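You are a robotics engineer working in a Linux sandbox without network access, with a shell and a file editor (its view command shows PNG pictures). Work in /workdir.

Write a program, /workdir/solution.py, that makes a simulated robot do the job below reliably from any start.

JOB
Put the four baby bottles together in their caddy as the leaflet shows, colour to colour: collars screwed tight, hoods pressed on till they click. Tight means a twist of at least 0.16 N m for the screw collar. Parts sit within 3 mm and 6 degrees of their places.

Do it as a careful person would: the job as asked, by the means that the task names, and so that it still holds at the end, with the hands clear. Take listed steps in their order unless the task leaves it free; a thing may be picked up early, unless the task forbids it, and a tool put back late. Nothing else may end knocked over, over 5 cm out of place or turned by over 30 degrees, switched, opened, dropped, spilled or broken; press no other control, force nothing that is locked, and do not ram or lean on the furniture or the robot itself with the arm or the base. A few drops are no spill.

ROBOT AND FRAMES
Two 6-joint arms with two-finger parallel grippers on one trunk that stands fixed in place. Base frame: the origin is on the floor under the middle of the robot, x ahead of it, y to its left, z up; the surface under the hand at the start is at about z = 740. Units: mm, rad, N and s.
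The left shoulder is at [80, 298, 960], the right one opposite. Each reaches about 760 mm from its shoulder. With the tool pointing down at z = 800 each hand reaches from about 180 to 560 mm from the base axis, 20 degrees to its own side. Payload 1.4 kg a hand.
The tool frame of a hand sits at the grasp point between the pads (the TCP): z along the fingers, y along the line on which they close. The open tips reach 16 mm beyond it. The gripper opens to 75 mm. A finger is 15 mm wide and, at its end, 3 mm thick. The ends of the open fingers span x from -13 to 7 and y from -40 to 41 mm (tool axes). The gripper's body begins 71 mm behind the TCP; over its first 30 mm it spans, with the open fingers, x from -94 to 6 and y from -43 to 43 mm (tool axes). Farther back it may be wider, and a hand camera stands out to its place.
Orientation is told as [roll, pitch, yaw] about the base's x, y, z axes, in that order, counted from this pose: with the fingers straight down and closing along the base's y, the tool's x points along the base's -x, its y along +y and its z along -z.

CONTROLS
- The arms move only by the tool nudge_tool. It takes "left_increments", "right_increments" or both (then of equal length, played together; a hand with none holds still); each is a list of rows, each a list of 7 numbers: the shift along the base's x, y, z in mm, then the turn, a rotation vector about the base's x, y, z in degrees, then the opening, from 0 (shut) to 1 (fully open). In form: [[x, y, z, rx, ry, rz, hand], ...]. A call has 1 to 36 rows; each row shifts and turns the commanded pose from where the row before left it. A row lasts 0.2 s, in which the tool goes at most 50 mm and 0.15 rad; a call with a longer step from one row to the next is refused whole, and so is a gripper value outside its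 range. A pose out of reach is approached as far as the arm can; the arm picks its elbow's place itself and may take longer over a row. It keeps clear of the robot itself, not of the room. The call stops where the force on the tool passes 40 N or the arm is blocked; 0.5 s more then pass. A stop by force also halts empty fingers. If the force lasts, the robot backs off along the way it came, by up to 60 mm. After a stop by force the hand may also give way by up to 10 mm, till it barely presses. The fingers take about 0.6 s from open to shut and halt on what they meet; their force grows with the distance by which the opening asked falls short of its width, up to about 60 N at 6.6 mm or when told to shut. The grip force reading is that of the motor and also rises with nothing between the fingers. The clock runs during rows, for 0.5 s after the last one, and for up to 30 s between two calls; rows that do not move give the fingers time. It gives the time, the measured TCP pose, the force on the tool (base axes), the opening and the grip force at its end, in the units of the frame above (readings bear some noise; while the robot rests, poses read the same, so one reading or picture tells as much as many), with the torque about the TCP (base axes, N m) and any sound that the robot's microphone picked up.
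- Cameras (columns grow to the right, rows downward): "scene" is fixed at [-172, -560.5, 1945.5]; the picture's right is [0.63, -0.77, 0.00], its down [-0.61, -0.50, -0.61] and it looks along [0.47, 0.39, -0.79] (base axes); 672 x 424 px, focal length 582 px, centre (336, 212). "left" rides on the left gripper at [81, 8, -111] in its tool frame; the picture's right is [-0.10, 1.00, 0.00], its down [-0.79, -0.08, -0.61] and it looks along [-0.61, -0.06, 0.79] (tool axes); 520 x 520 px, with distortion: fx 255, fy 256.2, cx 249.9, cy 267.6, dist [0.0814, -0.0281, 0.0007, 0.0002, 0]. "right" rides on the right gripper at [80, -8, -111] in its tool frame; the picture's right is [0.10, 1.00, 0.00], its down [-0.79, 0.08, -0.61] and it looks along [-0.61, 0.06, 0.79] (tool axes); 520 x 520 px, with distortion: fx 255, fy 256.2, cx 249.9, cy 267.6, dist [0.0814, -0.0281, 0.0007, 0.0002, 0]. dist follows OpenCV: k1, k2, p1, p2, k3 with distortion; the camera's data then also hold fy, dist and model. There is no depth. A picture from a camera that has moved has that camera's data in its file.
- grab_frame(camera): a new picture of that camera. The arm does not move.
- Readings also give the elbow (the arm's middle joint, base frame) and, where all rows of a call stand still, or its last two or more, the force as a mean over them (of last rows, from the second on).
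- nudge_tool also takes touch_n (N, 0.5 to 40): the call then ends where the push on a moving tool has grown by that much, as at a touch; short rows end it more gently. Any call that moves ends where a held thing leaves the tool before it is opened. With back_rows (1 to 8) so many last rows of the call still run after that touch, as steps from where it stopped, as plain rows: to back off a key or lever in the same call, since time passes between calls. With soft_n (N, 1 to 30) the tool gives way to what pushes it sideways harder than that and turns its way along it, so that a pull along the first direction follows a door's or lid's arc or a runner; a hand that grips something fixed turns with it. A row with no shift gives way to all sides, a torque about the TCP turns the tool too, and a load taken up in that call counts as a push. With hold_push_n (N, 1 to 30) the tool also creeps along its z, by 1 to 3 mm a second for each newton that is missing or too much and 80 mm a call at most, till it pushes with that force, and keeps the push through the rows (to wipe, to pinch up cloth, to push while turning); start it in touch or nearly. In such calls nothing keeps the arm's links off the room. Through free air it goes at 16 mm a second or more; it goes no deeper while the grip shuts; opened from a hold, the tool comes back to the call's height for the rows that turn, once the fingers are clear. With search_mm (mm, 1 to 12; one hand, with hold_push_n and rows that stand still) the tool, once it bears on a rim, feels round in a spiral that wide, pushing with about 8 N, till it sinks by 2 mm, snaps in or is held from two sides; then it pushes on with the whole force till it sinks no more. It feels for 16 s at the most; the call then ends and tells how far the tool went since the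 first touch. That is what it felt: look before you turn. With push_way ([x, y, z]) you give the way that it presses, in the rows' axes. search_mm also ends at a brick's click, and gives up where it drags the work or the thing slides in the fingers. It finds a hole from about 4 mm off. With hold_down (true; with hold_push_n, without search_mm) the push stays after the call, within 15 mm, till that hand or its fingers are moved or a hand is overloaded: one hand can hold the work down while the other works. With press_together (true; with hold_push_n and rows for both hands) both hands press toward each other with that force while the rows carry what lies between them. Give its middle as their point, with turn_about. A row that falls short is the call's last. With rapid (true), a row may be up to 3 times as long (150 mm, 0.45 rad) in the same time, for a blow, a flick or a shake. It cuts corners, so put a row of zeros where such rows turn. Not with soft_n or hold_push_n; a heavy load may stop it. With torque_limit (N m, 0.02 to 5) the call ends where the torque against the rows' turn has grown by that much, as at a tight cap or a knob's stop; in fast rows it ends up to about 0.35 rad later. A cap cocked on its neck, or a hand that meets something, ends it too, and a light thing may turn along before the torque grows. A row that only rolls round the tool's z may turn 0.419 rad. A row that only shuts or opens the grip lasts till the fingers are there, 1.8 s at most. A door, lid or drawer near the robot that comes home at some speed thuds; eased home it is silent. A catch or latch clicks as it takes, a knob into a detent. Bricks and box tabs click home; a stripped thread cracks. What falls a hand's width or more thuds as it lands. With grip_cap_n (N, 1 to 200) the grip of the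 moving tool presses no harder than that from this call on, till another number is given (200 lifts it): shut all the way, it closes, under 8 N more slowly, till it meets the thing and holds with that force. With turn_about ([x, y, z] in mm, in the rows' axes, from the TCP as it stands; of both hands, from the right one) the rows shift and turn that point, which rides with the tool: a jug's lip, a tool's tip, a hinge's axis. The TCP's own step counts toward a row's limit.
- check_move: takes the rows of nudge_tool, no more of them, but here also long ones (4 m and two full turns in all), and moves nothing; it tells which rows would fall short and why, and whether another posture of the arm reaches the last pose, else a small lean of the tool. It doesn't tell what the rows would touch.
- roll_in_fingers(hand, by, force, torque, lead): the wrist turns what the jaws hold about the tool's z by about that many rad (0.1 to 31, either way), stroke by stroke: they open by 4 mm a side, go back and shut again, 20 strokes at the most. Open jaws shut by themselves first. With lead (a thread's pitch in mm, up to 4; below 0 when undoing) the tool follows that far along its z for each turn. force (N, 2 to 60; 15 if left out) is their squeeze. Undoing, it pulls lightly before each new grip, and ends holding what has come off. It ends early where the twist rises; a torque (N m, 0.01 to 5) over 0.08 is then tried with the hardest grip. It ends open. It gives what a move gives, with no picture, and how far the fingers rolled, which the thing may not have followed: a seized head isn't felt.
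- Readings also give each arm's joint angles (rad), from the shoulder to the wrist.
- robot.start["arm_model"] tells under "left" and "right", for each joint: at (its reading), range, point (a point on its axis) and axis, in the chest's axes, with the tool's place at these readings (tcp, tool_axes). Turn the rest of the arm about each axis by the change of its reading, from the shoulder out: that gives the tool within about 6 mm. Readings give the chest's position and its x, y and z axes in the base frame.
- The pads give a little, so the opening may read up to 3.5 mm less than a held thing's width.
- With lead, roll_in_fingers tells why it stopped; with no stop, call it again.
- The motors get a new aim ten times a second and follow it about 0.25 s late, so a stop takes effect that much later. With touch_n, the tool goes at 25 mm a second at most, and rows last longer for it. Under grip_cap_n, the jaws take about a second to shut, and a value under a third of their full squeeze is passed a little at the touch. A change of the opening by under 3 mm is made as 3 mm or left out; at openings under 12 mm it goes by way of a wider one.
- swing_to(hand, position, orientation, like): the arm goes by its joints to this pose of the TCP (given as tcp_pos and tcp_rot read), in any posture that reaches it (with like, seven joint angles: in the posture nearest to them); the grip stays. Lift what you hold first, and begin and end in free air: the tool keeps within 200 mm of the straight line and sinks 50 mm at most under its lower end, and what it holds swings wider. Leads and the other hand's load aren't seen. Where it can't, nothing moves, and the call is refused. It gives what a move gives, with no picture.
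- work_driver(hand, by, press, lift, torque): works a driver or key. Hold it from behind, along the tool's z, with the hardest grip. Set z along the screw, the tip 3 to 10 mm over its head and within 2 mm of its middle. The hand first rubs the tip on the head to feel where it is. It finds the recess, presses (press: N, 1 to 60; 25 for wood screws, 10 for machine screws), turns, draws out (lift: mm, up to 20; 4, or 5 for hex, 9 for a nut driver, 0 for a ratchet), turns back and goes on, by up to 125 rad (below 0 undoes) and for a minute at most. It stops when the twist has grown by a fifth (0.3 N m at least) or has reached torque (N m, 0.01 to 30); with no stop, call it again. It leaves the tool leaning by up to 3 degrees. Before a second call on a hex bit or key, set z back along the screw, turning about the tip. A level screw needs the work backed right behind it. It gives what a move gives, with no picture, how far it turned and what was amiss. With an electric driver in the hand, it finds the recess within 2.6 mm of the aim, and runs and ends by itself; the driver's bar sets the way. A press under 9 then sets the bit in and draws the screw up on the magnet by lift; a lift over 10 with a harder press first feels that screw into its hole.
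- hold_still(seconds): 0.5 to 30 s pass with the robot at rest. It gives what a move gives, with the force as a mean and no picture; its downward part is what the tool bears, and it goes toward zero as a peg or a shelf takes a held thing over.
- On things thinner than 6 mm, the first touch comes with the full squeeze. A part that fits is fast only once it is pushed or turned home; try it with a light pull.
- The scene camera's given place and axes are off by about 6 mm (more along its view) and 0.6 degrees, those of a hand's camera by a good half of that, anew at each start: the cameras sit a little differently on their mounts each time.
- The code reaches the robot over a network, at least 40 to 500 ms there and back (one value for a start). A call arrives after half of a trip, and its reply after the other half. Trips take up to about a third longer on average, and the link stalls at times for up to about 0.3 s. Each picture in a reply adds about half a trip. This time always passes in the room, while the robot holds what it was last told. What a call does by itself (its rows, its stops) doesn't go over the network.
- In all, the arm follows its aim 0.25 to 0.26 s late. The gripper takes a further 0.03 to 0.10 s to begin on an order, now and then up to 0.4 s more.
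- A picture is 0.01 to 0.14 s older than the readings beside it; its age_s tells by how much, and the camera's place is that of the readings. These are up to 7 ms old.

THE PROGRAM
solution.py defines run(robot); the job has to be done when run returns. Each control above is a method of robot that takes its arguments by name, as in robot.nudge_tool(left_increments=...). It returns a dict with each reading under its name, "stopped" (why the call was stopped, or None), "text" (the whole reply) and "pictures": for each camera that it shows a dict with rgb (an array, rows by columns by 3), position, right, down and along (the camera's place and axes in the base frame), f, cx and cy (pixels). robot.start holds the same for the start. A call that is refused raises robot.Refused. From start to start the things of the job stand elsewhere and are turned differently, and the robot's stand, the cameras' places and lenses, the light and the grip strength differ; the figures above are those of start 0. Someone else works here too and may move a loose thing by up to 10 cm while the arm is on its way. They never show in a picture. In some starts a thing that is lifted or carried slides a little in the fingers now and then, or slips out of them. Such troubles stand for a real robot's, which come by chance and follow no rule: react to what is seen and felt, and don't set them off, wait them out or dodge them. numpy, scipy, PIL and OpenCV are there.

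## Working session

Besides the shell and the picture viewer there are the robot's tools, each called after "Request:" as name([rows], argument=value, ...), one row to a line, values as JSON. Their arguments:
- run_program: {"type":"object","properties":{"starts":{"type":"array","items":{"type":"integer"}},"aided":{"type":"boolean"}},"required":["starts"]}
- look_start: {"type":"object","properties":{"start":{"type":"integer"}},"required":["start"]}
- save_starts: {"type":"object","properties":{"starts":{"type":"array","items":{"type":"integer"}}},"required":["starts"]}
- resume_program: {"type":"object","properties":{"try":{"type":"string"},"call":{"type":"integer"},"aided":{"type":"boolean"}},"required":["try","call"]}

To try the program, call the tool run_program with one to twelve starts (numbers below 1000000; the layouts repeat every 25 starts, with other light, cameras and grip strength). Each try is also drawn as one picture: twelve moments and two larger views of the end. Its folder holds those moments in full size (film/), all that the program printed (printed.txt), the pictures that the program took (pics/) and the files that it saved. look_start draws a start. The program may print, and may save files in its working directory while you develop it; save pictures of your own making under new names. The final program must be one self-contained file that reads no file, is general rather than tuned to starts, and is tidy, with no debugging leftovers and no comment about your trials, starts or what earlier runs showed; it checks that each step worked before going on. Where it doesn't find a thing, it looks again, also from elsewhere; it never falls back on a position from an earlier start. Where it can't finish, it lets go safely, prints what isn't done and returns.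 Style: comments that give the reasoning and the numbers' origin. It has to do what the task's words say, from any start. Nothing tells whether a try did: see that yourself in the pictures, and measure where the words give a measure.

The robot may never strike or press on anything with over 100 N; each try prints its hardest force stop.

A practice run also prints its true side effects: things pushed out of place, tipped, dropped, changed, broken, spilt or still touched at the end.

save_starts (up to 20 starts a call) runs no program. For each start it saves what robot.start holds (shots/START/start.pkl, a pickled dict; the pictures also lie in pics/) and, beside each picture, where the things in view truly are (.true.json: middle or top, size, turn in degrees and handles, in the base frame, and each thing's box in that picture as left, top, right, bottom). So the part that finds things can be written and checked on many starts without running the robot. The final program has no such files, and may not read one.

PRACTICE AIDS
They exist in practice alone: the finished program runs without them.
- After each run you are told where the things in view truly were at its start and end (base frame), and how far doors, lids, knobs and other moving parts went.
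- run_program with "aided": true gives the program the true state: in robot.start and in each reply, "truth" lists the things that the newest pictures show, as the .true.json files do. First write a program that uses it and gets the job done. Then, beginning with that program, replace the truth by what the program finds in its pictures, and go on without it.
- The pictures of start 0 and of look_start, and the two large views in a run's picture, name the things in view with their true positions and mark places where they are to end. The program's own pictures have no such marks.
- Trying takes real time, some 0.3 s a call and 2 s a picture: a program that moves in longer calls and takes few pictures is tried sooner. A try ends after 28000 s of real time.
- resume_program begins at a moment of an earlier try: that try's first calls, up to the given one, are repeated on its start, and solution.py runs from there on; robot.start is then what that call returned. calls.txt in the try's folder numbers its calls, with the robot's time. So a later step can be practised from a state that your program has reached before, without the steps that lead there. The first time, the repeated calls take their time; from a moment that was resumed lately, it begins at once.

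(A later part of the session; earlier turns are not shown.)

```bash
cd /workdir && cat src/8_job.py
```

```text
# --------------------------------------------------------------------------- the job

CUP = Grip(13, (-24, 66), 75, 64.2, 50)
BAND = Grip(3, (-24, 48), 68, 52.5, 60)             # the collar's knurled band
TIPS = Grip(50.4, (-12, 48), 0, 0, 10, 16)          # shut fingers 3 mm over the hood's flat top
CLOCKWISE = -np.radians(np.arange(0, 360, 4))
TIGHT, CLICKED = 89.5, 100.5                        # heights over the bottle's foot of a collar and a hood that are home
TWIST = .17                                         # N m; the job asks for 0.16
RUN_DOWN = 600                                      # degrees; a collar goes down its thread in some 525
STEPS = ("bottle", "vent", "teat", "collar", "hood")


class Stroke:
    """A turn of a collar by one arm, in one lean, while it presses down."""

    def __init__(self, choices, lean, spins, press):
        self.side, self.lean, self.spins, self.press = choices.side, lean, spins, press
        self.backs, self.degrees = choices.back[lean, spins], 4 * (len(spins) - 1)

    def tools(self, collar):
        return BAND.tools(collar.position, UP, CLOCKWISE[self.spins])[self.lean]


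class Job(Bench):
    """The leaflet's steps."""

    def __init__(self, robot):
        super().__init__(robot)
        self.done = {colour: [] for colour in COLOURS}
        self.home = None                            # where the caddy was found

    def open_seats(self, kind):
        return [colour for colour in COLOURS if kind not in self.done[colour]]

    def parts(self, kind):
        """One loose part for each open seat of this kind, as far as they are known."""
        if kind in ("vent", "teat"):
            return self.loose(kind)[:len(self.open_seats(kind))]
        return [body for colour in self.open_seats(kind) for body in self.loose(kind, colour)[:1]]

    def complete(self, *kinds):
        return all(len(self.parts(kind)) == len(self.open_seats(kind)) for kind in kinds)

    def attempt(self, step, *arguments, tries=8):
        """Repeat a step till it says that it is done."""
        while tries:
            try:
                self.recover()
                if step(*arguments):
                    return
            except Trouble as trouble:
                print(f"Trying again: {trouble}.")
                tries -= 1
        raise Trouble("too many tries went wrong")

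    def find_all(self):
        self.search(lambda: self.complete("cup", *STEPS), least=3)
        if not self.complete("cup"):
            raise Trouble("the caddy was not found")
        self.cups = {cup.colour: cup for cup in self.parts("cup")}
        self.home = self.caddy()
        footprint(plate_of(self.home), self.ground.plates)
        self.fixed = self.ground.heights()
        return True

    # ---- the caddy

    def caddy_move(self):
        """A slide that brings the cups near enough to press on, and the parts that stand in its way.

        A bottle spins in its cup unless it is pressed down with some 24 N, which an arm gives up to
        550 mm from its shoulder.  The caddy stays within 42 mm and 25 degrees of its place.
        """
        caddy, cups = self.caddy(), np.array([cup.position for cup in self.cups.values()])
        shifts = [(x, y, 0) for x in range(-42, 1, 6) for y in range(-42, 43, 6) if np.hypot(x, y) <= 42]
        goals = np.array([caddy] + [pose(about(2, angle) @ self.home[:3, :3], self.home[:3, 3] + shift)
                                    for shift in shifts for angle in np.radians(np.arange(-24, 25, 2))])
        moved = apply(goals @ inverse(caddy), cups)
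        far = np.min([norm(moved[..., :2] - shoulder[:2]) for shoulder in SHOULDER.values()], 0).max(1)
        slide = norm(moved - cups).max(1)
        cost = np.maximum(far - 500, 0) + 2 * np.maximum(far - 535, 0) + .1 * slide + 12 * (slide > 1)
        fixed = distance_to(self.fixed > 0)
        others = {b: np.vstack(list(rings_of(b.layers, b.position, b.axis))).reshape(-1, 3)
                  for b in self.world.bodies if not b.placed}
        rim = np.vstack([np.linspace(a, b, 12) for a, b in zip(PLATE, np.roll(PLATE, 1, 0))]) @ np.eye(2, 3)
        best = cost[0], caddy, []
        for index in np.argsort(cost):
            if cost[index] >= best[0]:
                break
            way = between(caddy, goals[index], 4)
            if fixed[cells_of(apply(way, rim))].min() < min(10, fixed[cells_of(apply(caddy, rim))].min()):
                continue
            blockers = [b for b, points in others.items()
                        if (abs(apply(inverse(way), points)[..., :2]) < PLATE.max(0) + 8).all(-1).any()]
            total = cost[index] + sum(3 if b.kind == "bottle" else 8 for b in blockers)
            if total < best[0]:
                best = total, goals[index], blockers
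        return best[1:]

    def bring_caddy(self):
        caddy, (goal, blockers) = self.caddy(), self.caddy_move()
        if np.array_equal(goal, caddy):
            return True
        if blockers:
            swept = footprint(np.vstack([plate_of(caddy), plate_of(goal)]))
            self.set_aside(min(blockers, key=lambda body: self.source(body).cost.min()), widened(swept, 12))
            return False
        motion, offers = goal @ inverse(caddy), []
        after = self.room(*self.cups.values())
        for cup in self.cups.values():
            before, end = self.room(cup), apply(motion, cup.position[None])[0]
            for side in SIDE:
                here = Choices(self.world, before, side, CUP, cup.position, UP)
                there = Choices(self.world, after, side, CUP, end, UP, spins=SPINS + turn_of(motion[:3, :3])[2])
                cost = here.cost + there.cost + norm(cup.position - caddy[:3, 3]) / 60
                best = np.unravel_index(cost.argmin(), cost.shape)
                offers.append((cost[best], side, cup, here.tools[best], here.back[best], there.back[best]))
        cost, side, cup, tool, back, away = min(offers, key=lambda offer: offer[0])
        if cost == np.inf:
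            return True
        arm = self.use(side)
        arm.opening = CUP.opening
        self.approach(arm, cup, tool, back)
        arm.shut(CUP.force)
        if abs(arm.width - CUP.width) > 4:
            raise Trouble("the caddy is not in the fingers")
        start = arm.tool
        try:
            arm.line(motion @ start, 4)
        finally:
            moved = arm.tool @ inverse(start)
            for each in self.cups.values():
                each.position = np.r_[apply(moved, each.position[None])[0, :2], each.position[2]]
                self.world.loosen(each, spread(5, 0, 0))
            footprint(plate_of(self.caddy()), self.ground.plates)
        arm.relax()
        arm.open(CUP.opening)
        self.look(arm)
        arm.back = away
        arm.leave()
        self.look(arm)
        return False

    # ---- the parts

    def seat(self, kind, colour):
        base, (height, rise, _, _) = self.cups[colour], SEATS[kind]
        room = self.room(*self.beneath(base.position), *self.lying_on(kind, colour))
        return Station(self.world, room, kind, base.position + height * UP, UP, [rise / 2 * UP, (rise + 6) * UP], base)

    def lying_on(self, kind, colour):
        place = self.cups[colour].position + SEATS[kind].height * UP
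        return [b for b in self.loose(kind) if norm(b.position - place) < 20]

    def seated(self, body, colour):
        """Whether a part is on its seat.  Level and low enough, it is round or in the part below, which centres it."""
        off = body.position - self.cups[colour].position - SEATS[body.kind].height * UP
        lowest = -8 if body.kind == "collar" else -3.5
        return norm(off[:2]) < 4.5 and lowest < off[2] < 2.3 and body.axis[2] > np.cos(np.radians(5))

    def merge(self, body, colour, height):
        """From now on the part is one body with its bottle.  What it hides is no longer looked for."""
        self.done[colour].append(body.kind)
        if body.kind == "bottle":
            self.world.remove(self.cups[colour])
            body.placed, self.cups[colour] = True, body
            body.layers.append(("cup", colour, -height))
            return
        self.world.remove(body)
        hidden, stack = {"teat": "vent", "hood": "teat"}.get(body.kind), self.cups[colour]
        stack.layers = [layer for layer in stack.layers if layer[0] != hidden] + [(body.kind, body.colour, height)]

    def fit(self, kind):
        """One move towards having a part of this kind on each bottle.  True once all four are there."""
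        for colour in self.open_seats(kind):
            for body in self.lying_on(kind, colour):
                if self.seated(body, colour) or kind == "hood" and "snap" in self.sounds:
                    finish = {"collar": self.screw, "hood": self.click}.get(kind)
                    self.merge(body, colour, finish(body) if finish else SEATS[kind].height)
                    return False
        colours = self.open_seats(kind)
        if not colours:
            return True
        if not self.complete(kind):
            if not self.search(lambda: self.complete(kind), kind):
                raise Trouble(f"a {kind} is missing")
            return False
        bodies = self.parts(kind)
        sources, seats = [self.source(body) for body in bodies], [self.seat(kind, colour) for colour in colours]
        fitting = np.array([[body.colour in (colour, "blue", "tan") and self.lying_on(kind, colour) in ([], [body])
                             for colour in colours] for body in bodies])
        for stops in ([], None):
            if stops is None:
                stops = self.stops(bodies[0])
            ways = [[cheapest(source, seat, stops) for seat in seats] for source in sources]
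            costs = np.array([[way[0] for way in row] for row in ways])
            pairs = zip(*linear_sum_assignment(np.where(fitting, np.minimum(costs, 60 if stops else 3 * RELAY), 1000)))
            row, column = min(pairs, key=lambda pair: costs[pair])
            if costs[row, column] < 2 * RELAY:
                break
        if costs[row, column] == np.inf:
            self.make_room(bodies[row], seats[column])
        else:
            self.carry(bodies[row], sources[row], ways[row][column][1])
        return False

    def make_room(self, body, seat):
        """Set aside the neighbour without which a part is cheapest to take, or its seat to reach."""
        raise Trouble(f"there is no way to bring the {body.colour} {body.kind}")

    # ---- screwing and pressing

    def stroke(self, collar, presses, least, most):
        """The longest clockwise stroke between these degrees, under the first of these presses that allows one."""
        room = self.room(collar, *self.beneath(collar.position))
        sunk = [-6 * UP]                            # the hand sinks under the press
        both_arms = [Choices(self.world, room, side, BAND, collar.position, UP, sunk, CLOCKWISE) for side in SIDE]
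        for press in presses:
            offers = []
            for choices in both_arms:
                cost = np.where(most_press(choices.side, choices.q) >= press, choices.cost, np.inf)
                cost = np.where(cost < 5, cost, np.inf)
                for degrees in range(most, least - 1, -12):
                    spins = (np.arange(len(CLOCKWISE))[:, None] + np.arange(degrees // 4 + 1)) % len(CLOCKWISE)
                    total = 12 * cost[:, spins].mean(2) - degrees
                    lean, first = np.unravel_index(total.argmin(), total.shape)
                    offers.append((total[lean, first], choices, lean, spins[first]))
            total, choices, lean, spins = min(offers, key=lambda offer: offer[0])
            if total < np.inf:
                return Stroke(choices, lean, spins, press)
        raise Trouble(f"no arm can turn the {collar.colour} collar")

    def twist(self, arm, collar, stroke, **options):
        """Shut, press, turn and let go.  Gives why the turn stopped, if it did."""
        tools = stroke.tools(collar)
        arm.settle(tools[0], step=4)
        arm.shut(BAND.force)
        if abs(arm.width - BAND.width) > 2.5:
            raise Trouble(f"the {collar.colour} collar is not rightly in the fingers")
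        path = arm.joints(tools @ inverse(tools[0]) @ arm.tool)
        arm.must(arm.follow([arm.q] * 4, np.linspace(0, stroke.press, 5)[1:]))
        stop = arm.follow(path[1:], stroke.press, **options)
        if not stop:
            arm.follow([arm.q] * 3, np.linspace(stroke.press, 0, 4)[1:])
            arm.relax()
        arm.open(BAND.opening)
        arm.back = stroke.backs[gap(tools, arm.tool)[1].argmin()]
        self.world.loosen(collar, spread(1, 1, .005))
        self.world.loosen(self.cups[collar.colour], spread(1, 0, 0))
        return stop

    def begin(self, collar, stroke):
        arm = self.use(stroke.side)
        arm.opening = BAND.opening
        self.approach(arm, collar, stroke.tools(collar)[0], stroke.backs[0])
        return arm

    def rewind(self, arm, collar, stroke):
        """Take the open fingers back round the collar."""
        tools = stroke.tools(collar)
        arm.must(arm.follow(arm.joints(tools[gap(tools, arm.tool)[1].argmin()::-2])))
        arm.back = stroke.backs[0]
        self.look(arm)

    def screw(self, collar):
        """Run the collar down and tighten it.

        The bottle turns along in its cup at about 0.0085 N m for each newton of press.  So 24 N
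        leave the collar at 0.2 N m, and no stroke can strip the thread.
        """
        if collar.turned < RUN_DOWN:
            stroke = self.stroke(collar, (12,), 36, 180)
            arm = self.begin(collar, stroke)
            while True:
                arm.must(self.twist(arm, collar, stroke))
                collar.turned += stroke.degrees
                if collar.turned >= RUN_DOWN:
                    break
                self.rewind(arm, collar, stroke)
            arm.leave()
        stroke = self.stroke(collar, (28, 26, 24, 22, 20), 36, 60)
        arm, tight = self.begin(collar, stroke), False
        for count in range(6):                      # two strokes to tighten, then others to feel that it holds
            if count:
                self.rewind(arm, collar, stroke)
            stop = self.twist(arm, collar, stroke, **({"torque_limit": TWIST} if count > 1 else {}))
            tight = "torque" in (stop or "")
            if tight:
                break
            arm.must(stop)
        arm.leave()
        self.look(arm)
        if not tight:
            raise Trouble(f"the {collar.colour} collar does not get tight")
        return TIGHT

    def click(self, hood):
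        """Press the hood with the shut fingers till it is heard to snap on, which takes some 18 N."""
        room, offers = self.room(hood, *self.beneath(hood.position)), []
        for side in SIDE:
            choices = Choices(self.world, room, side, TIPS, hood.position, UP)
            press = np.minimum(np.nan_to_num(most_press(side, choices.q)), 28)
            best = np.unravel_index((choices.cost - press).argmin(), press.shape)
            offers.append((choices.cost[best] - press[best], side, press[best], choices.tools[best], choices.back[best]))
        cost, side, press, tool, back = min(offers, key=lambda offer: offer[0])
        if cost == np.inf:
            raise Trouble(f"no arm can press the {hood.colour} hood")
        arm = self.use(side)
        arm.opening = 0.0
        tool = self.approach(arm, hood, tool, back)
        arm.line(shifted(tool, -4.5 * UP), 2)
        arm.follow([arm.q] * 12, np.linspace(0, press, 13)[1:])
        arm.follow([arm.q] * 3, np.linspace(press, 0, 4)[1:])
        arm.leave()
        self.world.loosen(hood, spread(1, 1.5, .01))
        self.look(arm)
        if "snap" not in self.sounds:
            raise Trouble(f"the {hood.colour} hood did not click")
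        self.sounds.clear()
        return CLICKED

    def work(self):
        self.survey()
        self.attempt(self.find_all, tries=2)
        self.attempt(self.bring_caddy)
        for kind in STEPS:
            self.attempt(self.fit, kind)
        for arm in self.arms.values():
            arm.park(self.room())


def run(robot):
    job = Job(robot)
    try:
        job.work()
    except (Trouble, robot.Refused) as trouble:
        print(f"Giving up: {trouble}.")
    for colour in COLOURS:
        missing = [kind for kind in STEPS if kind not in job.done[colour]]
        if missing:
            print(f"Not done on the {colour} bottle: {', '.join(missing)}.")
```

```bash
cd /workdir && cat src/3_map.py
```

```text
# --------------------------------------------------------------------------- the map

def skew(v):
    return np.array([[0, -v[2], v[1]], [v[2], 0, -v[0]], [-v[1], v[0], 0]])


def carried(arm):
    """How a point at this arm from a body's origin moves when the body shifts and turns."""
    return np.block([[np.eye(3), -skew(arm)], [np.zeros((3, 3)), np.eye(3)]])


def both(rotation):
    return np.kron(np.eye(2), rotation)


def spread(sideways, height, tilt, yaw=None):
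    return np.diag(np.square([sideways, sideways, height, tilt, tilt, tilt if yaw is None else yaw]))


class Body:
    """A loose part, a cup, or a bottle with all that has been put on it."""

    def __init__(self, kind, colour, position, axis):
        self.kind, self.colour, self.position, self.axis = kind, colour, position, axis
        self.layers = [(kind, colour, 0.0)]
        self.placed = kind == "cup"                 # cups, and bottles in them, are never forgotten
        self.slot = None                            # its rows in the filter
        self.seen = self.missed = self.last = 0
        self.askew = False                          # it lies in none of its usual ways
        self.turned = 0                             # degrees, of a collar on its thread

    @property
    def upright(self):
        return self.axis[2] > .9

    @property
    def span(self):
        """An upright vent's tube is inside the rack or a bottle."""
        return (-4.0, np.inf) if self.kind == "vent" and self.upright else WHOLE

    def in_view(self, camera):
        return (self.position - camera[:3, 3]) @ camera[:3, :3], self.axis @ camera[:3, :3]

    def solids(self, camera):
        return solids_of(self.layers, *self.in_view(camera), self.span)

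    def lowest(self):
        radius, height = PROFILES["clear" if self.kind == "bottle" and self.axis[2] < 0 else self.kind].T
        return self.position[2] + (height * self.axis[2] - radius * norm(self.axis[:2])).min()

    def rest_spread(self, sideways):
        if self.askew:
            return spread(sideways, sideways / 3, .02 + sideways / 100)
        if self.kind == "vent":                     # it may lean on something, or hang askew
            return spread(sideways, 2, .04) if self.upright else spread(sideways, 2, .06, sideways / 40)
        return spread(sideways, .4, .004) if self.upright else spread(sideways, 1.5, .04, sideways / 40)


class Map:
    """A Kalman filter over the errors of both arms' readings and the poses of all parts."""

    # An arm's unknowns, with how large they come: joint offsets; sag of joints 2 to 5 under
    # the hand's weight; play of joints 4 to 6; scale errors; a part of each joint's error
    # that changes from posture to posture; shift and turn of the shoulder; of the tool.
    ARM = np.array([.006, .012, .012, .04, .02, .05, .012, .012, .03, .015, .005, .005, .005] + [.008] * 6
                   + [.0015, .002, .002, .003, .003, .003] + [5, 5, 4, .012, .015, .005] + [1.5] * 3 + [.008] * 3)
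    PASSING = slice(19, 25)
    ROOM = 48                                       # bodies; the job has 24
    GATE = 30.0                                     # chi-square of 5 unknowns; passed once in 60000

    def __init__(self, mounts):
        self.mounts, self.looks = mounts, 0
        size = len(self.ARM)
        self.slots = {side: slice(i * size, (i + 1) * size) for i, side in enumerate(SIDE)}
        self.errors = {side: np.zeros(size) for side in SIDE}
        self.restart()

    def restart(self):
        """Forget the parts, and keep the arms' errors as a first guess only."""
        self.bodies, self.posture = [], {}
        self.covariance = np.diag(np.r_[self.ARM, self.ARM, np.zeros(6 * self.ROOM)] ** 2)

    # ---- the arms

    @staticmethod
    def joint_terms(side, q):
        tool, axes, points = chain(side, q)
        lever = (axes * cross(UP, apply(tool, np.array([[-44.0, 0, -110]])) - points)).sum(1)  # the hand's weight
        return np.hstack([np.eye(6), np.diag(lever / 300)[:, 1:5], np.diag(np.tanh(lever / 15))[:, 3:],
                          np.diag(q - (0, .5, 1.5, 1, 1.57, 0)), np.eye(6)])

    @staticmethod
    def ends(side, x):
        stand = turn(x[28:31])
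        return pose(stand, SHOULDER[side] + x[25:28] - stand @ SHOULDER[side]), pose(turn(x[34:37]), x[31:34])

    def tool(self, side, q, x=None):
        """Where the tool truly is when the joints read q; only roughly for many postures at once."""
        x = self.errors[side] if x is None else x
        stand, tip = self.ends(side, x)
        error = self.joint_terms(side, q) @ x[:25] if q.ndim == 1 else self.rough_error(x)
        return stand @ chain(side, q + error)[0] @ tip

    @staticmethod
    def rough_error(x):
        return x[:6] + np.r_[0, x[6:8], 0, 0, 0]

    def joints(self, side, poses):
        """The readings at which the tool truly has this pose; only roughly for many poses at once."""
        x = self.errors[side]
        stand, tip = self.ends(side, x)
        true = solve_chain(side, inverse(stand) @ poses @ inverse(tip))
        if true.ndim > 1 or np.isnan(true).any():
            return true - self.rough_error(x)
        q = true
        for _ in range(3):
            q = true - self.joint_terms(side, q) @ x[:25]
        return q

    def camera(self, side, q, x=None):
        """The camera's pose, and how it moves with the arm's unknowns."""
        tool = self.tool(side, q, x)
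        camera = tool @ self.mounts[side]
        eye = camera[:3, 3]
        return camera, np.hstack([levers(side, q, eye) @ self.joint_terms(side, q), carried(eye - SHOULDER[side]),
                                  carried(eye - tool[:3, 3]) @ both(tool[:3, :3])])

    # ---- the parts

    def add(self, body, covariance):
        used = [b.slot.start for b in self.bodies]
        free = [i for i in range(2 * len(self.ARM), len(self.covariance), 6) if i not in used]
        if not free:
            self.remove(min((b for b in self.bodies if not b.placed), key=lambda b: b.seen))
            return self.add(body, covariance)
        body.slot = slice(free[0], free[0] + 6)
        self.covariance[body.slot] = self.covariance[:, body.slot] = 0
        self.covariance[body.slot, body.slot] = covariance
        self.bodies.append(body)
        return body

    def remove(self, body):
        if body in self.bodies:
            self.bodies.remove(body)

    def loosen(self, body, covariance):
        self.covariance[body.slot, body.slot] += covariance

    def relative(self, side, camera, motion, body, position):
        """How the body's pose in the camera's axes depends on all unknowns."""
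        rows = np.zeros((6, len(self.covariance)))
        rows[:, body.slot] = np.eye(6)
        rows[:, self.slots[side]] = -carried(position - camera[:3, 3]) @ motion
        return both(camera[:3, :3].T) @ rows

    def correct(self, side, q, sightings):
        """Fold in sightings (body: Sighting), and return those that disagree with the rest."""
        sightings, rejected = dict(sightings), {}
        change, rounds = np.zeros(len(self.covariance)), 0
        while sightings:
            camera, motion = self.camera(side, q, self.errors[side] + change[self.slots[side]])
            rows, values = [], []
            for body, sighting in sightings.items():
                position, axis = body.position + change[body.slot][:3], turn(change[body.slot][3:]) @ body.axis
                rows.append(sighting.rows @ self.relative(side, camera, motion, body, position))
                values.append(sighting.misfit((position - camera[:3, 3]) @ camera[:3, :3], axis @ camera[:3, :3]))
            rows = np.vstack(rows)
            shared = self.covariance @ rows.T
            weight = inverse(rows @ shared + np.eye(len(rows)))
            pull = weight @ (np.concatenate(values) + rows @ change)
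            change, rounds = shared @ pull, rounds + 1
            if rounds < 2:
                continue
            # Each sighting's chi-square against what all the others say.
            misfit = [pull[i:i + 5] @ np.linalg.solve(weight[i:i + 5, i:i + 5], pull[i:i + 5]) for i in range(0, len(rows), 5)]
            if max(misfit) < self.GATE:
                self.covariance -= shared @ weight @ shared.T
                self.covariance = (self.covariance + self.covariance.T) / 2
                for name, slot in self.slots.items():
                    self.errors[name] = self.errors[name] + change[slot]
                for body in self.bodies:
                    body.position, body.axis = body.position + change[body.slot][:3], turn(change[body.slot][3:]) @ body.axis
                for body in sightings:
                    body.seen, body.missed, body.last = body.seen + 1, 0, self.looks
                break
            worst = list(sightings)[int(np.argmax(misfit))]
            rejected[worst], rounds = sightings.pop(worst), 0
        return rejected

    def absorb(self, side, q, sightings):
        """Fold in sightings; a clear one that disagrees means that the part was moved."""
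        moved = {body: s for body, s in self.correct(side, q, sightings).items() if s.support > .75 and s.count > 30}
        for body in moved:
            self.loosen(body, spread(4, 0, 0) if body.placed else body.rest_spread(25))
        self.correct(side, q, moved)

    def observe(self, side, q, view, in_hand=(), astray=None):
        """Learn from one picture.  `in_hand` are the solids in the hand; parts of the kind `astray` may lie anyhow."""
        self.looks += 1
        # The passing part of the joints' errors is new after some 0.4 rad of travel.
        passing = np.arange(len(self.covariance))[self.slots[side]][self.PASSING]
        kept = np.exp(-norm(q - self.posture.get(side, q + 9)) / .4 - .03)
        self.covariance[passing] *= kept
        self.covariance[:, passing] *= kept
        self.covariance[passing, passing] += (1 - kept ** 2) * self.ARM[self.PASSING] ** 2
        self.errors[side][self.PASSING] *= kept
        self.posture[side] = q

        self.track(side, q, view, list(in_hand), astray)
        if self.discover(side, q, view, list(in_hand), astray) or astray:
            self.track(side, q, view, list(in_hand))
        self.forget(side, q, view, list(in_hand))

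    def ahead(self, view, camera):
        """The bodies that may show in the picture, with their solids."""
        found = {}
        for body in self.bodies:
            solids = body.solids(camera)
            pixels = view.project(np.array([s.middle for s in solids]))
            if min(s.middle[2] for s in solids) > 30 and ((pixels > -50) & (pixels < (570, ROWS + 30))).all(1).any():
                found[body] = solids
        return found

    def track(self, side, q, view, in_hand, astray=None):
        camera, motion = self.camera(side, q)
        ahead, sightings = self.ahead(view, camera), {}
        for body in ahead:
            position, axis = body.in_view(camera)
            if body.last == self.looks or norm(position) > 620:
                continue
            rows = self.relative(side, camera, motion, body, body.position)
            covariance = 4 * rows @ self.covariance @ rows.T + spread(2, 2, .02)
            reach = 3 + 1.5 * np.sqrt(covariance[0, 0] + covariance[1, 1]) * view.focal[0] / norm(position)
            others = in_hand + [s for other, solids in ahead.items() if other is not body for s in solids]
            sighting = sight(view, body.layers, position, axis, others, covariance, reach, body.span)
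            if sighting and (body.placed or body.kind != astray or sighting.support > .8):
                if len(body.layers) > 2:            # the parts of a stack have a millimetre of play
                    sighting.blur(.4, .012)
                sightings[body] = sighting
        self.absorb(side, q, sightings)

    def discover(self, side, q, view, in_hand, astray):
        """Look for parts in the colours that the known parts do not account for."""
        camera, motion = self.camera(side, q)
        known = in_hand + [s for body, solids in self.ahead(view, camera).items()
                           if body.last == self.looks or body.placed and body.seen > 3 for s in solids]
        taken = view.blank()
        for solid in known:
            solid.paint(view, taken)
        taken = grow(taken, 2)
        own = self.slots[side]
        doubt = np.sqrt(np.diag(motion @ self.covariance[own, own] @ motion.T)[3:5].max())
        sightings = {}
        for colour in KINDS:
            count, labels, stats, _ = cv2.connectedComponentsWithStats(view.masks[colour] & (1 - (taken | view.hidden)))
            for label in np.flatnonzero(stats[1:, cv2.CC_STAT_AREA] >= 90) + 1:
                blob = Blob(view, camera, colour, (labels == label).astype(np.uint8), 1 - taken)
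                body, sighting = blob.recognise(known, doubt, astray, self.expected(astray, colour))
                if not body:
                    continue
                near = [b for b in self.bodies if (b.kind, b.colour) == (body.kind, colour) and b.last < self.looks
                        and b not in sightings and norm(b.position - body.position) < 30 + 800 * doubt]
                same = [b for b in near if b is body or b.axis @ body.axis > .8 and not (b.askew or body.askew)]
                if same:
                    body = min(same, key=lambda b: norm(b.position - body.position))
                else:
                    for other in near if body.kind == astray else ():
                        if not other.placed:
                            self.remove(other)
                    self.add(body, body.rest_spread(40) + spread(0, 2, .02) * (body.lowest() > TABLE + 20))
                sightings[body] = sighting
        self.absorb(side, q, sightings)
        for body in sightings:
            if not body.seen:
                self.remove(body)
        return any(body.last == self.looks for body in sightings)

    def expected(self, kind, colour):
        """Where a part of this kind is likeliest: where it was last known, or level on a seat."""
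        if kind not in KINDS[colour]:
            return []
        bases = [b for b in self.bodies if b.placed and (b.kind == "cup") == (kind == "bottle")
                 and all(layer[0] != kind for layer in b.layers)]
        return ([b for b in self.bodies if (b.kind, b.colour) == (kind, colour) and not b.placed and b.last < self.looks]
                + [Body(kind, colour, base.position + SEATS[kind].height * UP, UP) for base in bases])

    def forget(self, side, q, view, in_hand):
        """Drop parts whose place is in plain sight and empty."""
        camera, _ = self.camera(side, q)
        ahead = self.ahead(view, camera)
        for body, solids in ahead.items():
            if body.last == self.looks or body.placed and body.seen > 3 or norm(solids[0].middle) > 520:
                continue
            shape = solids[0].template(view)
            for other in in_hand + [s for b, more in ahead.items() if b is not body for s in more]:
                if norm(other.middle) < norm(solids[0].middle) + 15 and norm(other.middle - solids[0].middle) > 20:
                    other.paint(view, shape, 0)
            area = int(shape.sum())
            if area > 120 and (shape & view.masks[body.colour]).sum() < .25 * area:
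                body.missed += 1
                bare = (shape & view.wood & (1 - view.masks["tan"])).sum() > .6 * area
                if bare or body.missed > min(body.seen, 3):
                    self.remove(body)


# 90 directions, some 21 degrees apart, and the upright.
AXES = [UP] + [np.array([np.sqrt(1 - z * z) * np.cos(2.4 * i), np.sqrt(1 - z * z) * np.sin(2.4 * i), z])
               for i, z in enumerate(np.linspace(.975, -1, 90))]


def middle_of(mask):
    moments = cv2.moments(mask, True)
    return np.array([moments["m10"], moments["m01"]]) / max(moments["m00"], 1), moments["m00"]


class Blob:
    """A patch of colour that no known part accounts for.  `free` are the pixels that no known part covers."""

    def __init__(self, view, camera, colour, mask, free):
        self.view, self.camera, self.colour, self.mask, self.free = view, camera, colour, mask, free
        self.eye = camera[:3, 3]
        self.centre, self.area = middle_of(mask)

    def ray(self, pixels):
        return unit(self.view.rays(pixels)) @ self.camera[:3, :3].T

    def on_level(self, pixels, height):
        rays = self.ray(pixels)
        return self.eye + rays * ((height - self.eye[2]) / np.minimum(rays[..., 2:], -.05))

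    def shape(self, body):
        return body.solids(self.camera)[0].template(self.view) & self.free

    def overlap(self, shape):
        return cv2.countNonZero(shape & self.mask) / cv2.countNonZero(shape | self.mask)

    def resting(self, kind):
        """Guesses, as (overlap, body), of a part that lies on the table in one of its usual ways."""
        for tilt, height in RESTS[kind]:
            offset = (-15 if tilt else 4) if kind == "vent" else PROFILES[kind][1:-1, 1].mean()
            level = TABLE + height + offset * np.cos(np.radians(tilt))
            spot = self.on_level(self.centre, level)
            if (spot[:2] < WORK_AREA[0]).any() or (spot[:2] > WORK_AREA[1]).any() or norm(spot - self.eye) > 600:
                continue
            axes = [UP]
            if tilt:                                # along the blob, either way round
                flat = self.on_level(np.argwhere(self.mask)[::3, ::-1], level)[:, :2]
                way = np.r_[np.linalg.eigh(np.cov(flat.T))[1][:, 1], 0]
                axes = [np.cos(np.radians(tilt)) * UP + sign * np.sin(np.radians(tilt)) * way for sign in (1, -1)]
            for axis in axes:
                body = Body(kind, self.colour, spot - offset * axis, axis)
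                for _ in range(3):                  # slide it till its pixels' middle is the blob's
                    shape = self.shape(body)
                    centre, area = middle_of(shape)
                    if not .4 < area / self.area < 2.5:
                        break
                    body.position = body.position + spot - self.on_level(centre, level)
                else:
                    yield self.overlap(shape), body

    def tumbled(self, kind):
        """Guesses of a part that lies in any way, as far off as the blob's size says."""
        offset, ray = 0 if kind == "vent" else PROFILES[kind][1:-1, 1].mean(), self.ray(self.centre)
        start = 1.4 * RADIUS[kind] * self.view.focal[0] / np.sqrt(self.area)
        if self.area < 300 or self.eye[2] + start * ray[2] < TABLE - 120:      # too small, or a drawing
            return
        for axis in AXES:
            middle, body = self.eye + start * ray, Body(kind, self.colour, None, axis)
            body.askew = True
            for _ in range(4):
                body.position = middle - offset * axis
                shape = self.shape(body)
                centre, area = middle_of(shape)
                if area < .1 * self.area:
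                    break
                own = self.ray(centre)
                middle = self.eye + (unit(middle - self.eye) + ray - own) * norm(middle - self.eye) * np.sqrt(area / self.area)
            else:
                if TABLE - 12 < body.lowest() < TABLE + 125 and body.position[0] > WORK_AREA[0, 0] - 40:
                    yield self.overlap(shape), body

    def recognise(self, others, doubt, astray, expected):
        """The part that best explains the blob, and its sighting.  `doubt` (rad) is that of the camera's tilt."""
        def likeliest(guesses, count):
            return [body for overlap, body in sorted(guesses, key=lambda guess: -guess[0])[:count] if overlap > .45]

        def score(body):
            covariance = body.rest_spread(20 if body.askew else 8) + spread(0, 1.5 + 300 * doubt, .02 + doubt)
            into = both(self.camera[:3, :3].T)
            sighting = sight(self.view, body.layers, *body.in_view(self.camera), others, into @ covariance @ into.T, 6, body.span)
            if not sighting or sighting.support < .65 or sighting.count < 22:
                return 0, None, None
            shape = solids_of(body.layers, sighting.position, sighting.axis, body.span)[0].template(self.view)
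            fit = sighting.support * self.overlap(shape & self.free)
            if body.askew and not body.slot:        # a free pose fits many things, so it has to fit better, and whole
                body.position, body.axis = apply(self.camera, sighting.position[None])[0], self.camera[:3, :3] @ sighting.axis
                fit = (fit - .12) * (sighting.count > 35 and not (shape[[0, -1]].any() or shape[:, [0, -1]].any()))
            return fit, body, sighting

        guesses = [guess for kind in KINDS[self.colour] for guess in self.resting(kind)]
        offers = [(.5, None, None), *map(score, likeliest(guesses, 2))]
        offers += map(score, likeliest([(self.overlap(self.shape(body)), body) for body in expected], 2))
        if astray in KINDS[self.colour] and max(offer[0] for offer in offers) < .8:
            offers += map(score, likeliest(self.tumbled(astray), 5))
        return max(offers, key=lambda offer: offer[0])[1:]
```

```bash
cd /workdir && ls runs | tail -40 | tr '\n' ' '; echo; grep -l "left the tool" runs/*/log.txt runs/*/calls.txt runs/*/printed.txt 2>/dev/null | tr '\n' ' '; echo; grep -c "thud" runs/0[234]*/log.txt 2>/dev/null | grep -v ":0"; cat wrap.py; cat rp.py; cat lg; cat build.py
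```

```text
023_start12 024_start12 025_start0 025_start1 025_start10 025_start12 025_start2 025_start22 025_start24 025_start5 026_start12 027_start12 028_start0 028_start12 028_start5 029_start12 030_start12 031_start12 032_start12 033_start12 033_start3 034_start12 035_start12 036_start12 036_start3 037_start12 038_start12 039_start12 040_start12 041_start12 042_start12 043_start12 044_start0 044_start1 044_start2 044_start3 044_start4 044_start5 044_start6 044_start7 
runs/028_start5/log.txt runs/029_start12/log.txt runs/044_start1/log.txt runs/028_start5/printed.txt runs/029_start12/printed.txt runs/044_start1/printed.txt 
runs/028_start12/log.txt:1
runs/029_start12/log.txt:1


# =========================================================================== development only
import pickle, time, functools, os, sys, traceback
np.set_printoptions(precision=1, suppress=True, linewidth=200)
cv2.setNumThreads(1)
NM = {'baby bottle': 'bottle', 'vent tube': 'vent', 'teat': 'teat', 'screw collar': 'collar', 'bottle hood': 'hood'}
class Proxy:
    def __init__(s, robot, n=0):
        s.robot, s.n, s.start, s.Refused, s.clock, s.truth, s.wait = robot, n, robot.start, robot.Refused, robot.start['clock'], None, 0
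        s.log = open('log.txt', 'w', buffering=1)
    def __getattr__(s, name):
        def call(**k):
            t = time.time()
            r = getattr(s.robot, name)(**k)
            s.wait += time.time() - t
            s.n += 1
            s.clock = r.get('clock', s.clock)
            if 'truth' in r and name == 'grab_frame': s.truth = r['truth']
            if name != 'grab_frame': s.last = r
            extra = [l for l in r['text'].split('\n') if 'heard' in l or 'reach' in l]
            if r.get('stopped') or extra: L('  !!', r.get('stopped'), extra)
            return r
        return call
def L(*a):
    print(f'{P.n:4d} {P.clock:6.0f}', *a, file=P.log)
def truths(tr):
    out = []
    for t in tr or []:
        c = np.array(t['centre'], float); y = np.radians(t['yaw'])
        if 'caddy' in t['name']: out += [('cup', np.r_[c[:2] + (k - 1.5) * 82 * np.array([np.cos(y), np.sin(y)]), 740], 0) for k in range(4)]
        elif t['name'] in NM:
            k = NM[t['name']]; a = np.radians(t['tilt']); a = np.array([np.sin(a) * np.sin(y), -np.sin(a) * np.cos(y), np.cos(a)])
            out.append((k, c + a * {'vent': 32.3, 'bottle': -50, 'teat': -20, 'collar': -9, 'hood': -24}[k], t['tilt']))
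    return out
def tr(kind, pos):
    c = [t for t in truths(P.truth) if t[0] == kind]
    if not c: return ''
    t = min(c, key=lambda t: norm(t[1] - pos))
    return f'true-est {t[1] - pos} tilt {t[2]}' if norm(t[1] - pos) < 120 else ''
def B(b): return f'{b.colour} {b.kind} {b.position} t{np.degrees(np.arccos(b.axis[2].clip(-1, 1))):.0f} s{b.seen}{"a" * b.askew}'
def hook(cls, name, before=None, after=None):
    f = getattr(cls, name)
    @functools.wraps(f)
    def g(s, *a, **k):
        if before: before(s, *a, **k)
        r = f(s, *a, **k)
        if after: after(s, r, *a, **k)
        return r
    setattr(cls, name, g)
FOCUS = []
def after_look(s, view, arm, astray=None):
    w = s.world; n = sum(b.last == w.looks for b in w.bodies); t = f'  look {arm.side[0]} n{n}'
    if arm.load:
        l = arm.load; l.position, l.axis = l.inside; p = apply(arm.tool, l.position[None])[0]
        t += f' load {"ok" if l.ok else "UNSEEN"} in {l.position} a{np.degrees(np.arctan2(l.axis[0], -l.axis[2])):.1f} w{arm.width} at {p} {tr(l.body.kind, p)} {" ".join(DBG[-2:])}'
    for b in FOCUS:
        t += f' | {"+" if s.sees(b) else "-" if b in w.bodies else "X"}{B(b)} {tr(b.kind, b.position)}'
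    L(t)
    f = 1.5; im = cv2.resize(np.clip(view.image * 1.2, 0, 255).astype(np.uint8)[:, :, ::-1], None, fx=f, fy=f, interpolation=cv2.INTER_CUBIC)
    cam = w.camera(arm.side, arm.q)[0]; A = {b: S for b, S in w.ahead(view, cam).items()}
    if arm.load: A[arm.load] = solids_of(arm.load.body.layers, *arm.load.in_view(w.mounts[arm.side]))
    al = [x for S in A.values() for x in S]
    for b, S in A.items():
        for x in S:
            if x.colour and x.middle[2] < 330:
                for p in view.project(open_outline(view, x, al)[0])[::2]:
                    cv2.circle(im, tuple(((p + .5) * f).astype(int)), 1, (255, 255, 255) if (b.ok if b is arm.load else b.last == w.looks) else (0, 0, 255), -1)
    cv2.putText(im, str(P.n), (5, 20), 0, .7, (0, 255, 255), 2)
    cv2.imwrite(f'v{P.n:04d}.jpg', im, [cv2.IMWRITE_JPEG_QUALITY, 80])
    QLOG.write(repr((P.n, arm.side, arm.q.tolist(), arm.width)) + '\n')
def focus(*b): FOCUS[:] = [x for x in b if x]
def save(s, name):
    rob = s.robot; s.robot = None
    for a in s.arms.values(): a.robot = None
    lenses = s.lenses; s.lenses = {}
    import copy, gzip
    for k, v in lenses.items():
        v = s.lenses[k] = copy.copy(v); v.masks = v.soft = v.pale = v.wood = None; v.image = np.zeros(v.image.shape[:2] + (0,))
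    pts = s.ground.points; s.ground.points = None
    class Pk(pickle.Pickler):
        def persistent_id(_, o):
            if isinstance(o, type) and globals().get(o.__name__) is o and o.__name__ != 'Rotation': return o.__name__
            if isinstance(o, Grip):
                for k, v in GRIPS.items():
                    if o in v: return (k, v.index(o))
    try:
        with gzip.open(name, 'wb', 1) as f: Pk(f).dump(plain(s))
    except Exception as e: L('save failed', e)
    s.robot, s.lenses, s.ground.points = rob, lenses, pts
    for a in s.arms.values(): a.robot = rob
def plain(s):
    # objects -> nested dicts, so that no class has to be importable
    memo = {}
    def go(o):
        if isinstance(o, (Job, Map, Ground, Arm, Body, View, Load)):
            if id(o) not in memo:
                memo[id(o)] = d = {'__c': type(o).__name__}; d.update({k: go(v) for k, v in vars(o).items()})
            return memo[id(o)]
        if isinstance(o, dict): return {k: go(v) for k, v in o.items()}
        if isinstance(o, list): return [go(v) for v in o]
        return o
    return go(s)
def restore(name, robot=None):
    import gzip
    class Up(pickle.Unpickler):
        def persistent_load(_, k): return GRIPS[k[0]][k[1]]
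    memo = {}
    def go(o):
        if isinstance(o, dict) and '__c' in o:
            if id(o) not in memo:
                c = globals()[o['__c']]; memo[id(o)] = x = c.__new__(c)
                if c is Body: x.__init__(o['kind'], o['colour'], o['position'], o['axis'])
                if c is Job and robot: x.__init__(robot)
                vars(x).update({k: go(v) for k, v in o.items() if k != '__c'})
            return memo[id(o)]
        if isinstance(o, dict): return {k: go(v) for k, v in o.items()}
        if isinstance(o, list): return [go(v) for v in o]
        return o
    s = go(Up(gzip.open(name)).load()); s.robot = robot; s.ground.points = Ground().points
    for a in s.arms.values(): a.robot = robot; a.shunned = s.shunned; a.sounds = vars(s).setdefault("sounds", set())
    for c, b in vars(s).pop('stacks', {}).items(): s.world.remove(s.cups[c]); s.cups[c] = b; b.layers.append(('cup', c, -8.0))
    return s
def ck(s, *a):
    save(s, f'ck{P.n:04d}.pk'); L('==', *a, f'real {time.time() - T0:.0f} wait {P.wait:.0f}')
def lean(hop): return np.degrees(hop.source.options[hop.option][0].grip.leans[hop.source.options[hop.option][1]]).round()
DBG = []
def install():
    hook(Load, 'fitted', after=lambda s, r, *a: DBG.append(f'{r[0].support:.2f}/{r[0].count}' if r[0] else '-'))
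    hook(Load, 'check', after=lambda s, r, *a: setattr(s, 'ok', r))
    hook(Bench, 'look', after=after_look)
    hook(Bench, 'approach', lambda s, arm, body, tool, back: (focus(body), L(' approach', arm.side, B(body), 'q', (100 * s.world.joints(arm.side, tool)).round())))
    hook(Bench, 'take', lambda s, arm, hop: L(' take grip', hop.grip.height, 'lean', lean(hop), 'cost', hop.source.cost[hop.option].round(1), hop.target.cost[hop.option].round(1), 'seat' if hop.target.base else 'RELAY', hop.target.position), lambda s, r, *a: focus())
    hook(Bench, 'put', lambda s, arm, st, tool, back: (focus(st.base), L(' put q', (100 * s.world.joints(arm.side, tool)).round())))
    hook(Map, 'add', after=lambda s, r, b, c: b.seen and FOCUS.append(b))
    hook(Arm, 'shut', after=lambda s, r, f: L('  shut', s.width, P.last[s.side + '_gripper_force']))
    hook(Arm, 'settle', lambda s, *a, **k: setattr(P, 'n0', P.n), lambda s, r, goal, *a, **k: P.n > P.n0 + 2 and L('  settle', P.n - P.n0, 'off', s.tool[:3, 3] - goal[:3, 3]))
    hook(Arm, 'line', after=lambda s, r, *a, **k: s.load and FOCUS and L('  line', apply(s.tool, s.load.inside[0][None])[0] - (FOCUS[0].position + SEATS[s.load.body.kind][0] * UP), 'w', s.width))
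    hook(Job, 'twist', after=lambda s, r, arm, collar, st, **k: L('  twist', r, k, B(collar), tr('collar', collar.position)))
    hook(Arm, 'follow', after=lambda s, r, path, press=0, **k: np.any(press) and L('  press', np.max(press), len(path), 'F', P.last[s.side + '_force'], 'M', P.last[s.side + '_moment'], 'tcp', s.tool[:3, 3], 'w', s.width))
    hook(Bench, 'search', lambda s, *a, **k: (focus(), L(' search')))
    hook(Job, 'fit', lambda s, kind: ck(s, 'fit', kind))
    hook(Job, 'bring_caddy', lambda s: ck(s, 'caddy', s.caddy()[:2, 3], [round(min(norm((c.position - x)[:2]) for x in SHOULDER.values())) for c in s.cups.values()]))
    hook(Job, 'find_all', lambda s: ck(s, 'find_all', len(s.world.bodies)), lambda s, r: L('found', {k: len(s.loose(k)) for k in STEPS}, len(s.world.bodies)))
    hook(Job, 'seated', after=lambda s, r, b, c: L(' seated', r, b.position - s.cups[c].position, B(b)))
    hook(Job, 'stroke', after=lambda s, r, *a: L(' stroke', r.side, 'lean', np.degrees(BAND.leans[r.lean]).round(), 'deg', 4 * len(r.spins) - 4, 'N', r.press))
    ALOG = open('a.txt', 'w', buffering=1)
    hook(Arm, 'play', after=lambda s, r, aims, **k: ALOG.write(repr((P.n, s.side, len(aims), s.aim.round(5).tolist(), s.q.tolist(), s.sag.round(5).tolist(), bool(s.pushed.any()), bool(r), np.round(aims[-2] if len(aims) > 1 else aims[-1], 5).tolist())) + '\n'))
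    hook(Trouble, '__init__', lambda s, *a: L('TROUBLE', *a))
plain_run = run
def run(robot):
    global P, T0, QLOG
    T0 = time.time(); QLOG = open('q.txt', 'w', buffering=1)
    pick = None
    if RESUME and robot.start['clock'] > 1:
        def off(f):
            j = restore(f)
            return sum(norm(a.q - np.delete(np.array(robot.start[k + '_joint angles']), 2)) for k, a in j.arms.items())
        pick = min(('/workdir/runs/%s/ck%04d.pk' % (r.split(':')[0], int(r.split(':')[1])) for r in RESUME.split(',')), key=off)
    P = Proxy(robot, int(pick[-7:-3]) if pick else 0); install()
    if pick:
        job = restore(pick, P); Job.survey = lambda s: None; Job.__new__ = lambda c, *a: job; Job.__init__ = lambda *a: None
        if job.cups: Job.find_all = lambda s: True
        if any(job.done.values()): Job.bring_caddy = lambda s: True
    if UNTIL:
        f = Job.fit
        def fit(s, kind):
            if kind == UNTIL: raise KeyboardInterrupt
            return f(s, kind)
        Job.fit = fit
    try: plain_run(P)
    except KeyboardInterrupt: pass
    except Exception: traceback.print_exc(file=P.log); print(traceback.format_exc()[-600:])
    L('END'); print('END calls', P.n, 'clock', round(P.clock), 'real', round(time.time() - T0), 'wait', round(P.wait))
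import sys,glob,json,time;sys.path.insert(0,'/workdir')
import devmain as M
from devmain import *
np.set_printoptions(precision=2,suppress=True,linewidth=170)
def rd(r):return glob.glob('/workdir/runs/'+r)[0]
def job(r,n):
    return restore(max(f for f in glob.glob(rd(r)+'/ck*.pk') if int(f[-7:-3])<=n))
def picfile(d,n):
    G=[int(l.split()[0]) for l in open(d+'/calls.txt') if 'grab_frame' in l]
    F=sorted((f for f in glob.glob(d+'/pics/*.png') if not f.split('/')[-1].startswith('000_')),key=lambda f:int(f.split('/')[-1].split('_')[0]))
    return F[G.index(n)-len(G)]
def shot(r,n,j=None):
    d=rd(r);Q={q[0]:q for q in map(eval,open(d+'/q.txt'))};_,h,q,w=Q[n][:4]
    f=picfile(d,n);p=json.load(open(f[:-3]+'json'));p['rgb']=cv2.imread(f)[:,:,::-1];v=View(p)
    if j:v.hide_fingers(j.world.mounts[h],w)
    return h,np.array(q),w,v
def looks(r):return [q[0] for q in map(eval,open(rd(r)+'/q.txt'))]
def zoom(v,S,al=None,f=4,half=70,reach=3):
    c=v.project(S[0].middle[None])[0];al=al or S
    A=np.array([[f,0,f*(half-c[0])],[0,f,f*(half-c[1])]],np.float32)
    im=cv2.warpAffine(np.clip(v.image*1.2,0,255).astype(np.uint8)[:,:,::-1],A,(2*half*f,2*half*f),flags=cv2.INTER_CUBIC)
    for s in S:
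        if s.colour:
            p,n=open_outline(v,s,al)
            if not len(p):continue
            o,_=find_edges(v,s.colour,p,n,reach)
            for x,e in zip(v.project(p),o):cv2.circle(im,tuple(np.rint(A@np.r_[x,1]).astype(int)),1,(0,0,255) if e!=e else (255,255,255) if abs(e)<1.1 else (0,255,255),-1)
    return im
def show(ims,n=3):
    ims=list(ims)
    while len(ims)%n:ims.append(ims[0]*0)
    cv2.imwrite('/workdir/tmp/a.png',np.vstack([np.hstack(ims[i:i+n]) for i in range(0,len(ims),n)]))
#!/bin/bash
# lg RUN [from] [to] [pattern]
awk -v a=${2:-0} -v b=${3:-99999} '($1+0>=a && $1+0<=b) || $1!~/^[0-9]+$/' /workdir/runs/$1/log.txt | grep -E "${4:-.}" | sed -E 's/ +/ /g; s/\[ /[/g; s/ \]/]/g; s/true-est/T/g' | cut -c1-${W:-230}
import glob,sys
s=''.join(open(f).read() for f in sorted(glob.glob('/workdir/src/*.py'))).rstrip('\n')+'\n'
open('/workdir/main.py','w').write(s)
o=dict(a.split('=') for a in sys.argv[1:] if '=' in a)
d=s+open('/workdir/wrap.py').read()+f"RESUME={o.get('resume')!r}\nUNTIL={o.get('until')!r}\n"+(open(o['extra']).read() if 'extra' in o else '')
open('/workdir/devmain.py','w').write(d)
open('/workdir/solution.py','w').write(s if 'final' in sys.argv else d)
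```

```bash
cd /workdir && for r in 028_start5 029_start12 044_start1 028_start12; do echo "== $r"; grep -E -B3 -A3 "left the tool|thud" runs/$r/log.txt | sed -E 's/ +/ /g' | cut -c1-170 | head -24; done; for r in 0 1 2 3 4 5 6 7; do echo -n "$r: "; grep -c TROUBLE runs/044_start$r/log.txt; done; grep -h TROUBLE runs/044_start[0257]/log.txt
```

```text
== 028_start5
 363 630 look r n2 load ok in [12.6 0.1 13.3] a-72.4 w23.1 at [ 445.3 -245.2 779.2] true-est [8. 4.8 0.5] tilt 78 | Xblue vent [ 445.4 -243.6 759.3] t78 s5 true-est [ 7.9
 363 630 put q [ 72. 106. 117. -41. 123. -8.]
 365 636 look r n0 load ok in [12.3 -0. 13.9] a-73.7 w23.1 at [557.8 189.6 949.2] true-est [6.2 8.4 2.1] tilt 0 | -purple bottle [555.9 190.3 747.4] t0 s9 true-est [5.1 7
 369 645 !! stopped in row 13 (right hand): the held thing left the tool; the commanded pose is now the measured one []
 369 645 TROUBLE the right arm stopped: stopped in row 13 (right hand): the held thing left the tool; the commanded pose is now the measured one
 372 650 == fit vent real 321 wait 291
 372 650 search
 376 665 look l n9
== 029_start12
 385 620 look r n4 | +tan teat [ 279.2 -316.8 740.4] t0 s19 true-est [-7.2 1.8 -0.4] tilt 0
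 389 625 settle off [-1. 0.3 -1.1]
 390 627 shut 28.1 5.9
 391 630 !! stopped in row 4 (right hand): the held thing left the tool; the commanded pose is now the measured one []
 391 630 TROUBLE the right arm stopped: stopped in row 4 (right hand): the held thing left the tool; the commanded pose is now the measured one
 394 635 save failed Can't pickle <class '<run_path>.Job'>: import of module '<run_path>' failed
 394 635 == fit teat real 50 wait 45
 394 635 search
--
 410 662 shut 28.4 10.7
 412 664 look r n5 load ok in [ 4.7 -0.1 22. ] a-7.9 w27.1 at [ 282.5 -315.7 759.4] true-est [-7.5 1.7 0.6] tilt 0 | Xtan teat [ 280.7 -316.1 740.2] t0 s5 true-est [-5.7 
 412 664 put q [ 21. 75. 121. 108. 157. -4.]
 413 667 !! stopped in row 7 (right hand): the held thing left the tool; the commanded pose is now the measured one ['heard: thud']
 413 667 TROUBLE the right arm stopped: stopped in row 7 (right hand): the held thing left the tool; the commanded pose is now the measured one
 415 669 save failed Can't pickle <class '<run_path>.Job'>: import of module '<run_path>' failed
 415 669 == fit teat real 66 wait 60
 415 669 search
== 044_start1
 349 653 look r n5 load UNSEEN in [-7.8 -0.1 16.8] a50.1 w23.4 at [500.2 42.6 929.4] true-est [ 7.4 17.6 -2. ] tilt 13 | -yellow bottle [501.4 37.8 747.9] t0 s5 true-est 
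 349 653 put q [ 20. 69. 194. -30. 170. 9.]
 352 664 look r n3 load UNSEEN in [-7.8 -0.1 16.8] a50.1 w23.1 at [ 578.2 -214.1 822.2] true-est [ 9.9 0.2 -6.3] tilt 9
 356 678 !! stopped in row 10 (right hand): the held thing left the tool; the commanded pose is now the measured one []
 356 678 TROUBLE the right arm stopped: stopped in row 10 (right hand): the held thing left the tool; the commanded pose is now the measured one
 358 680 == fit vent real 466 wait 419
 358 680 search
 361 684 look r n9
== 028_start12
 778 1193 settle off [-1.5 -0.4 -3.2]
 779 1193 look r n3 load ok in [-4.9 2.7 49.1] a-19.6 w27.1 at [490.4 35.7 862.7] true-est [-21.3 -12. 20.5] tilt 6 | +teal bottle [489.4 35.4 748.2] t1 s73 true-est [-7.
 783 1198 settle off [-2.2 -1.3 -0.6]
 786 1203 !! None ['heard: thud']
 788 1206 look r n3 | +teal bottle [489.4 35.3 748.2] t1 s74 true-est [-7.4 -1.3 -0.2] tilt 0 | -tan teat [493.9 38.2 848.2] t0 s1 true-est [-46.7 -49. -77.8] tilt 136
 788 1206 == fit teat real 732 wait 671
 788 1206 search
0: 0
1: 10
2: 1
3: 11
4: 9
5: 0
6: 10
7: 0
1147   2300 TROUBLE the purple hood is not where it was
```

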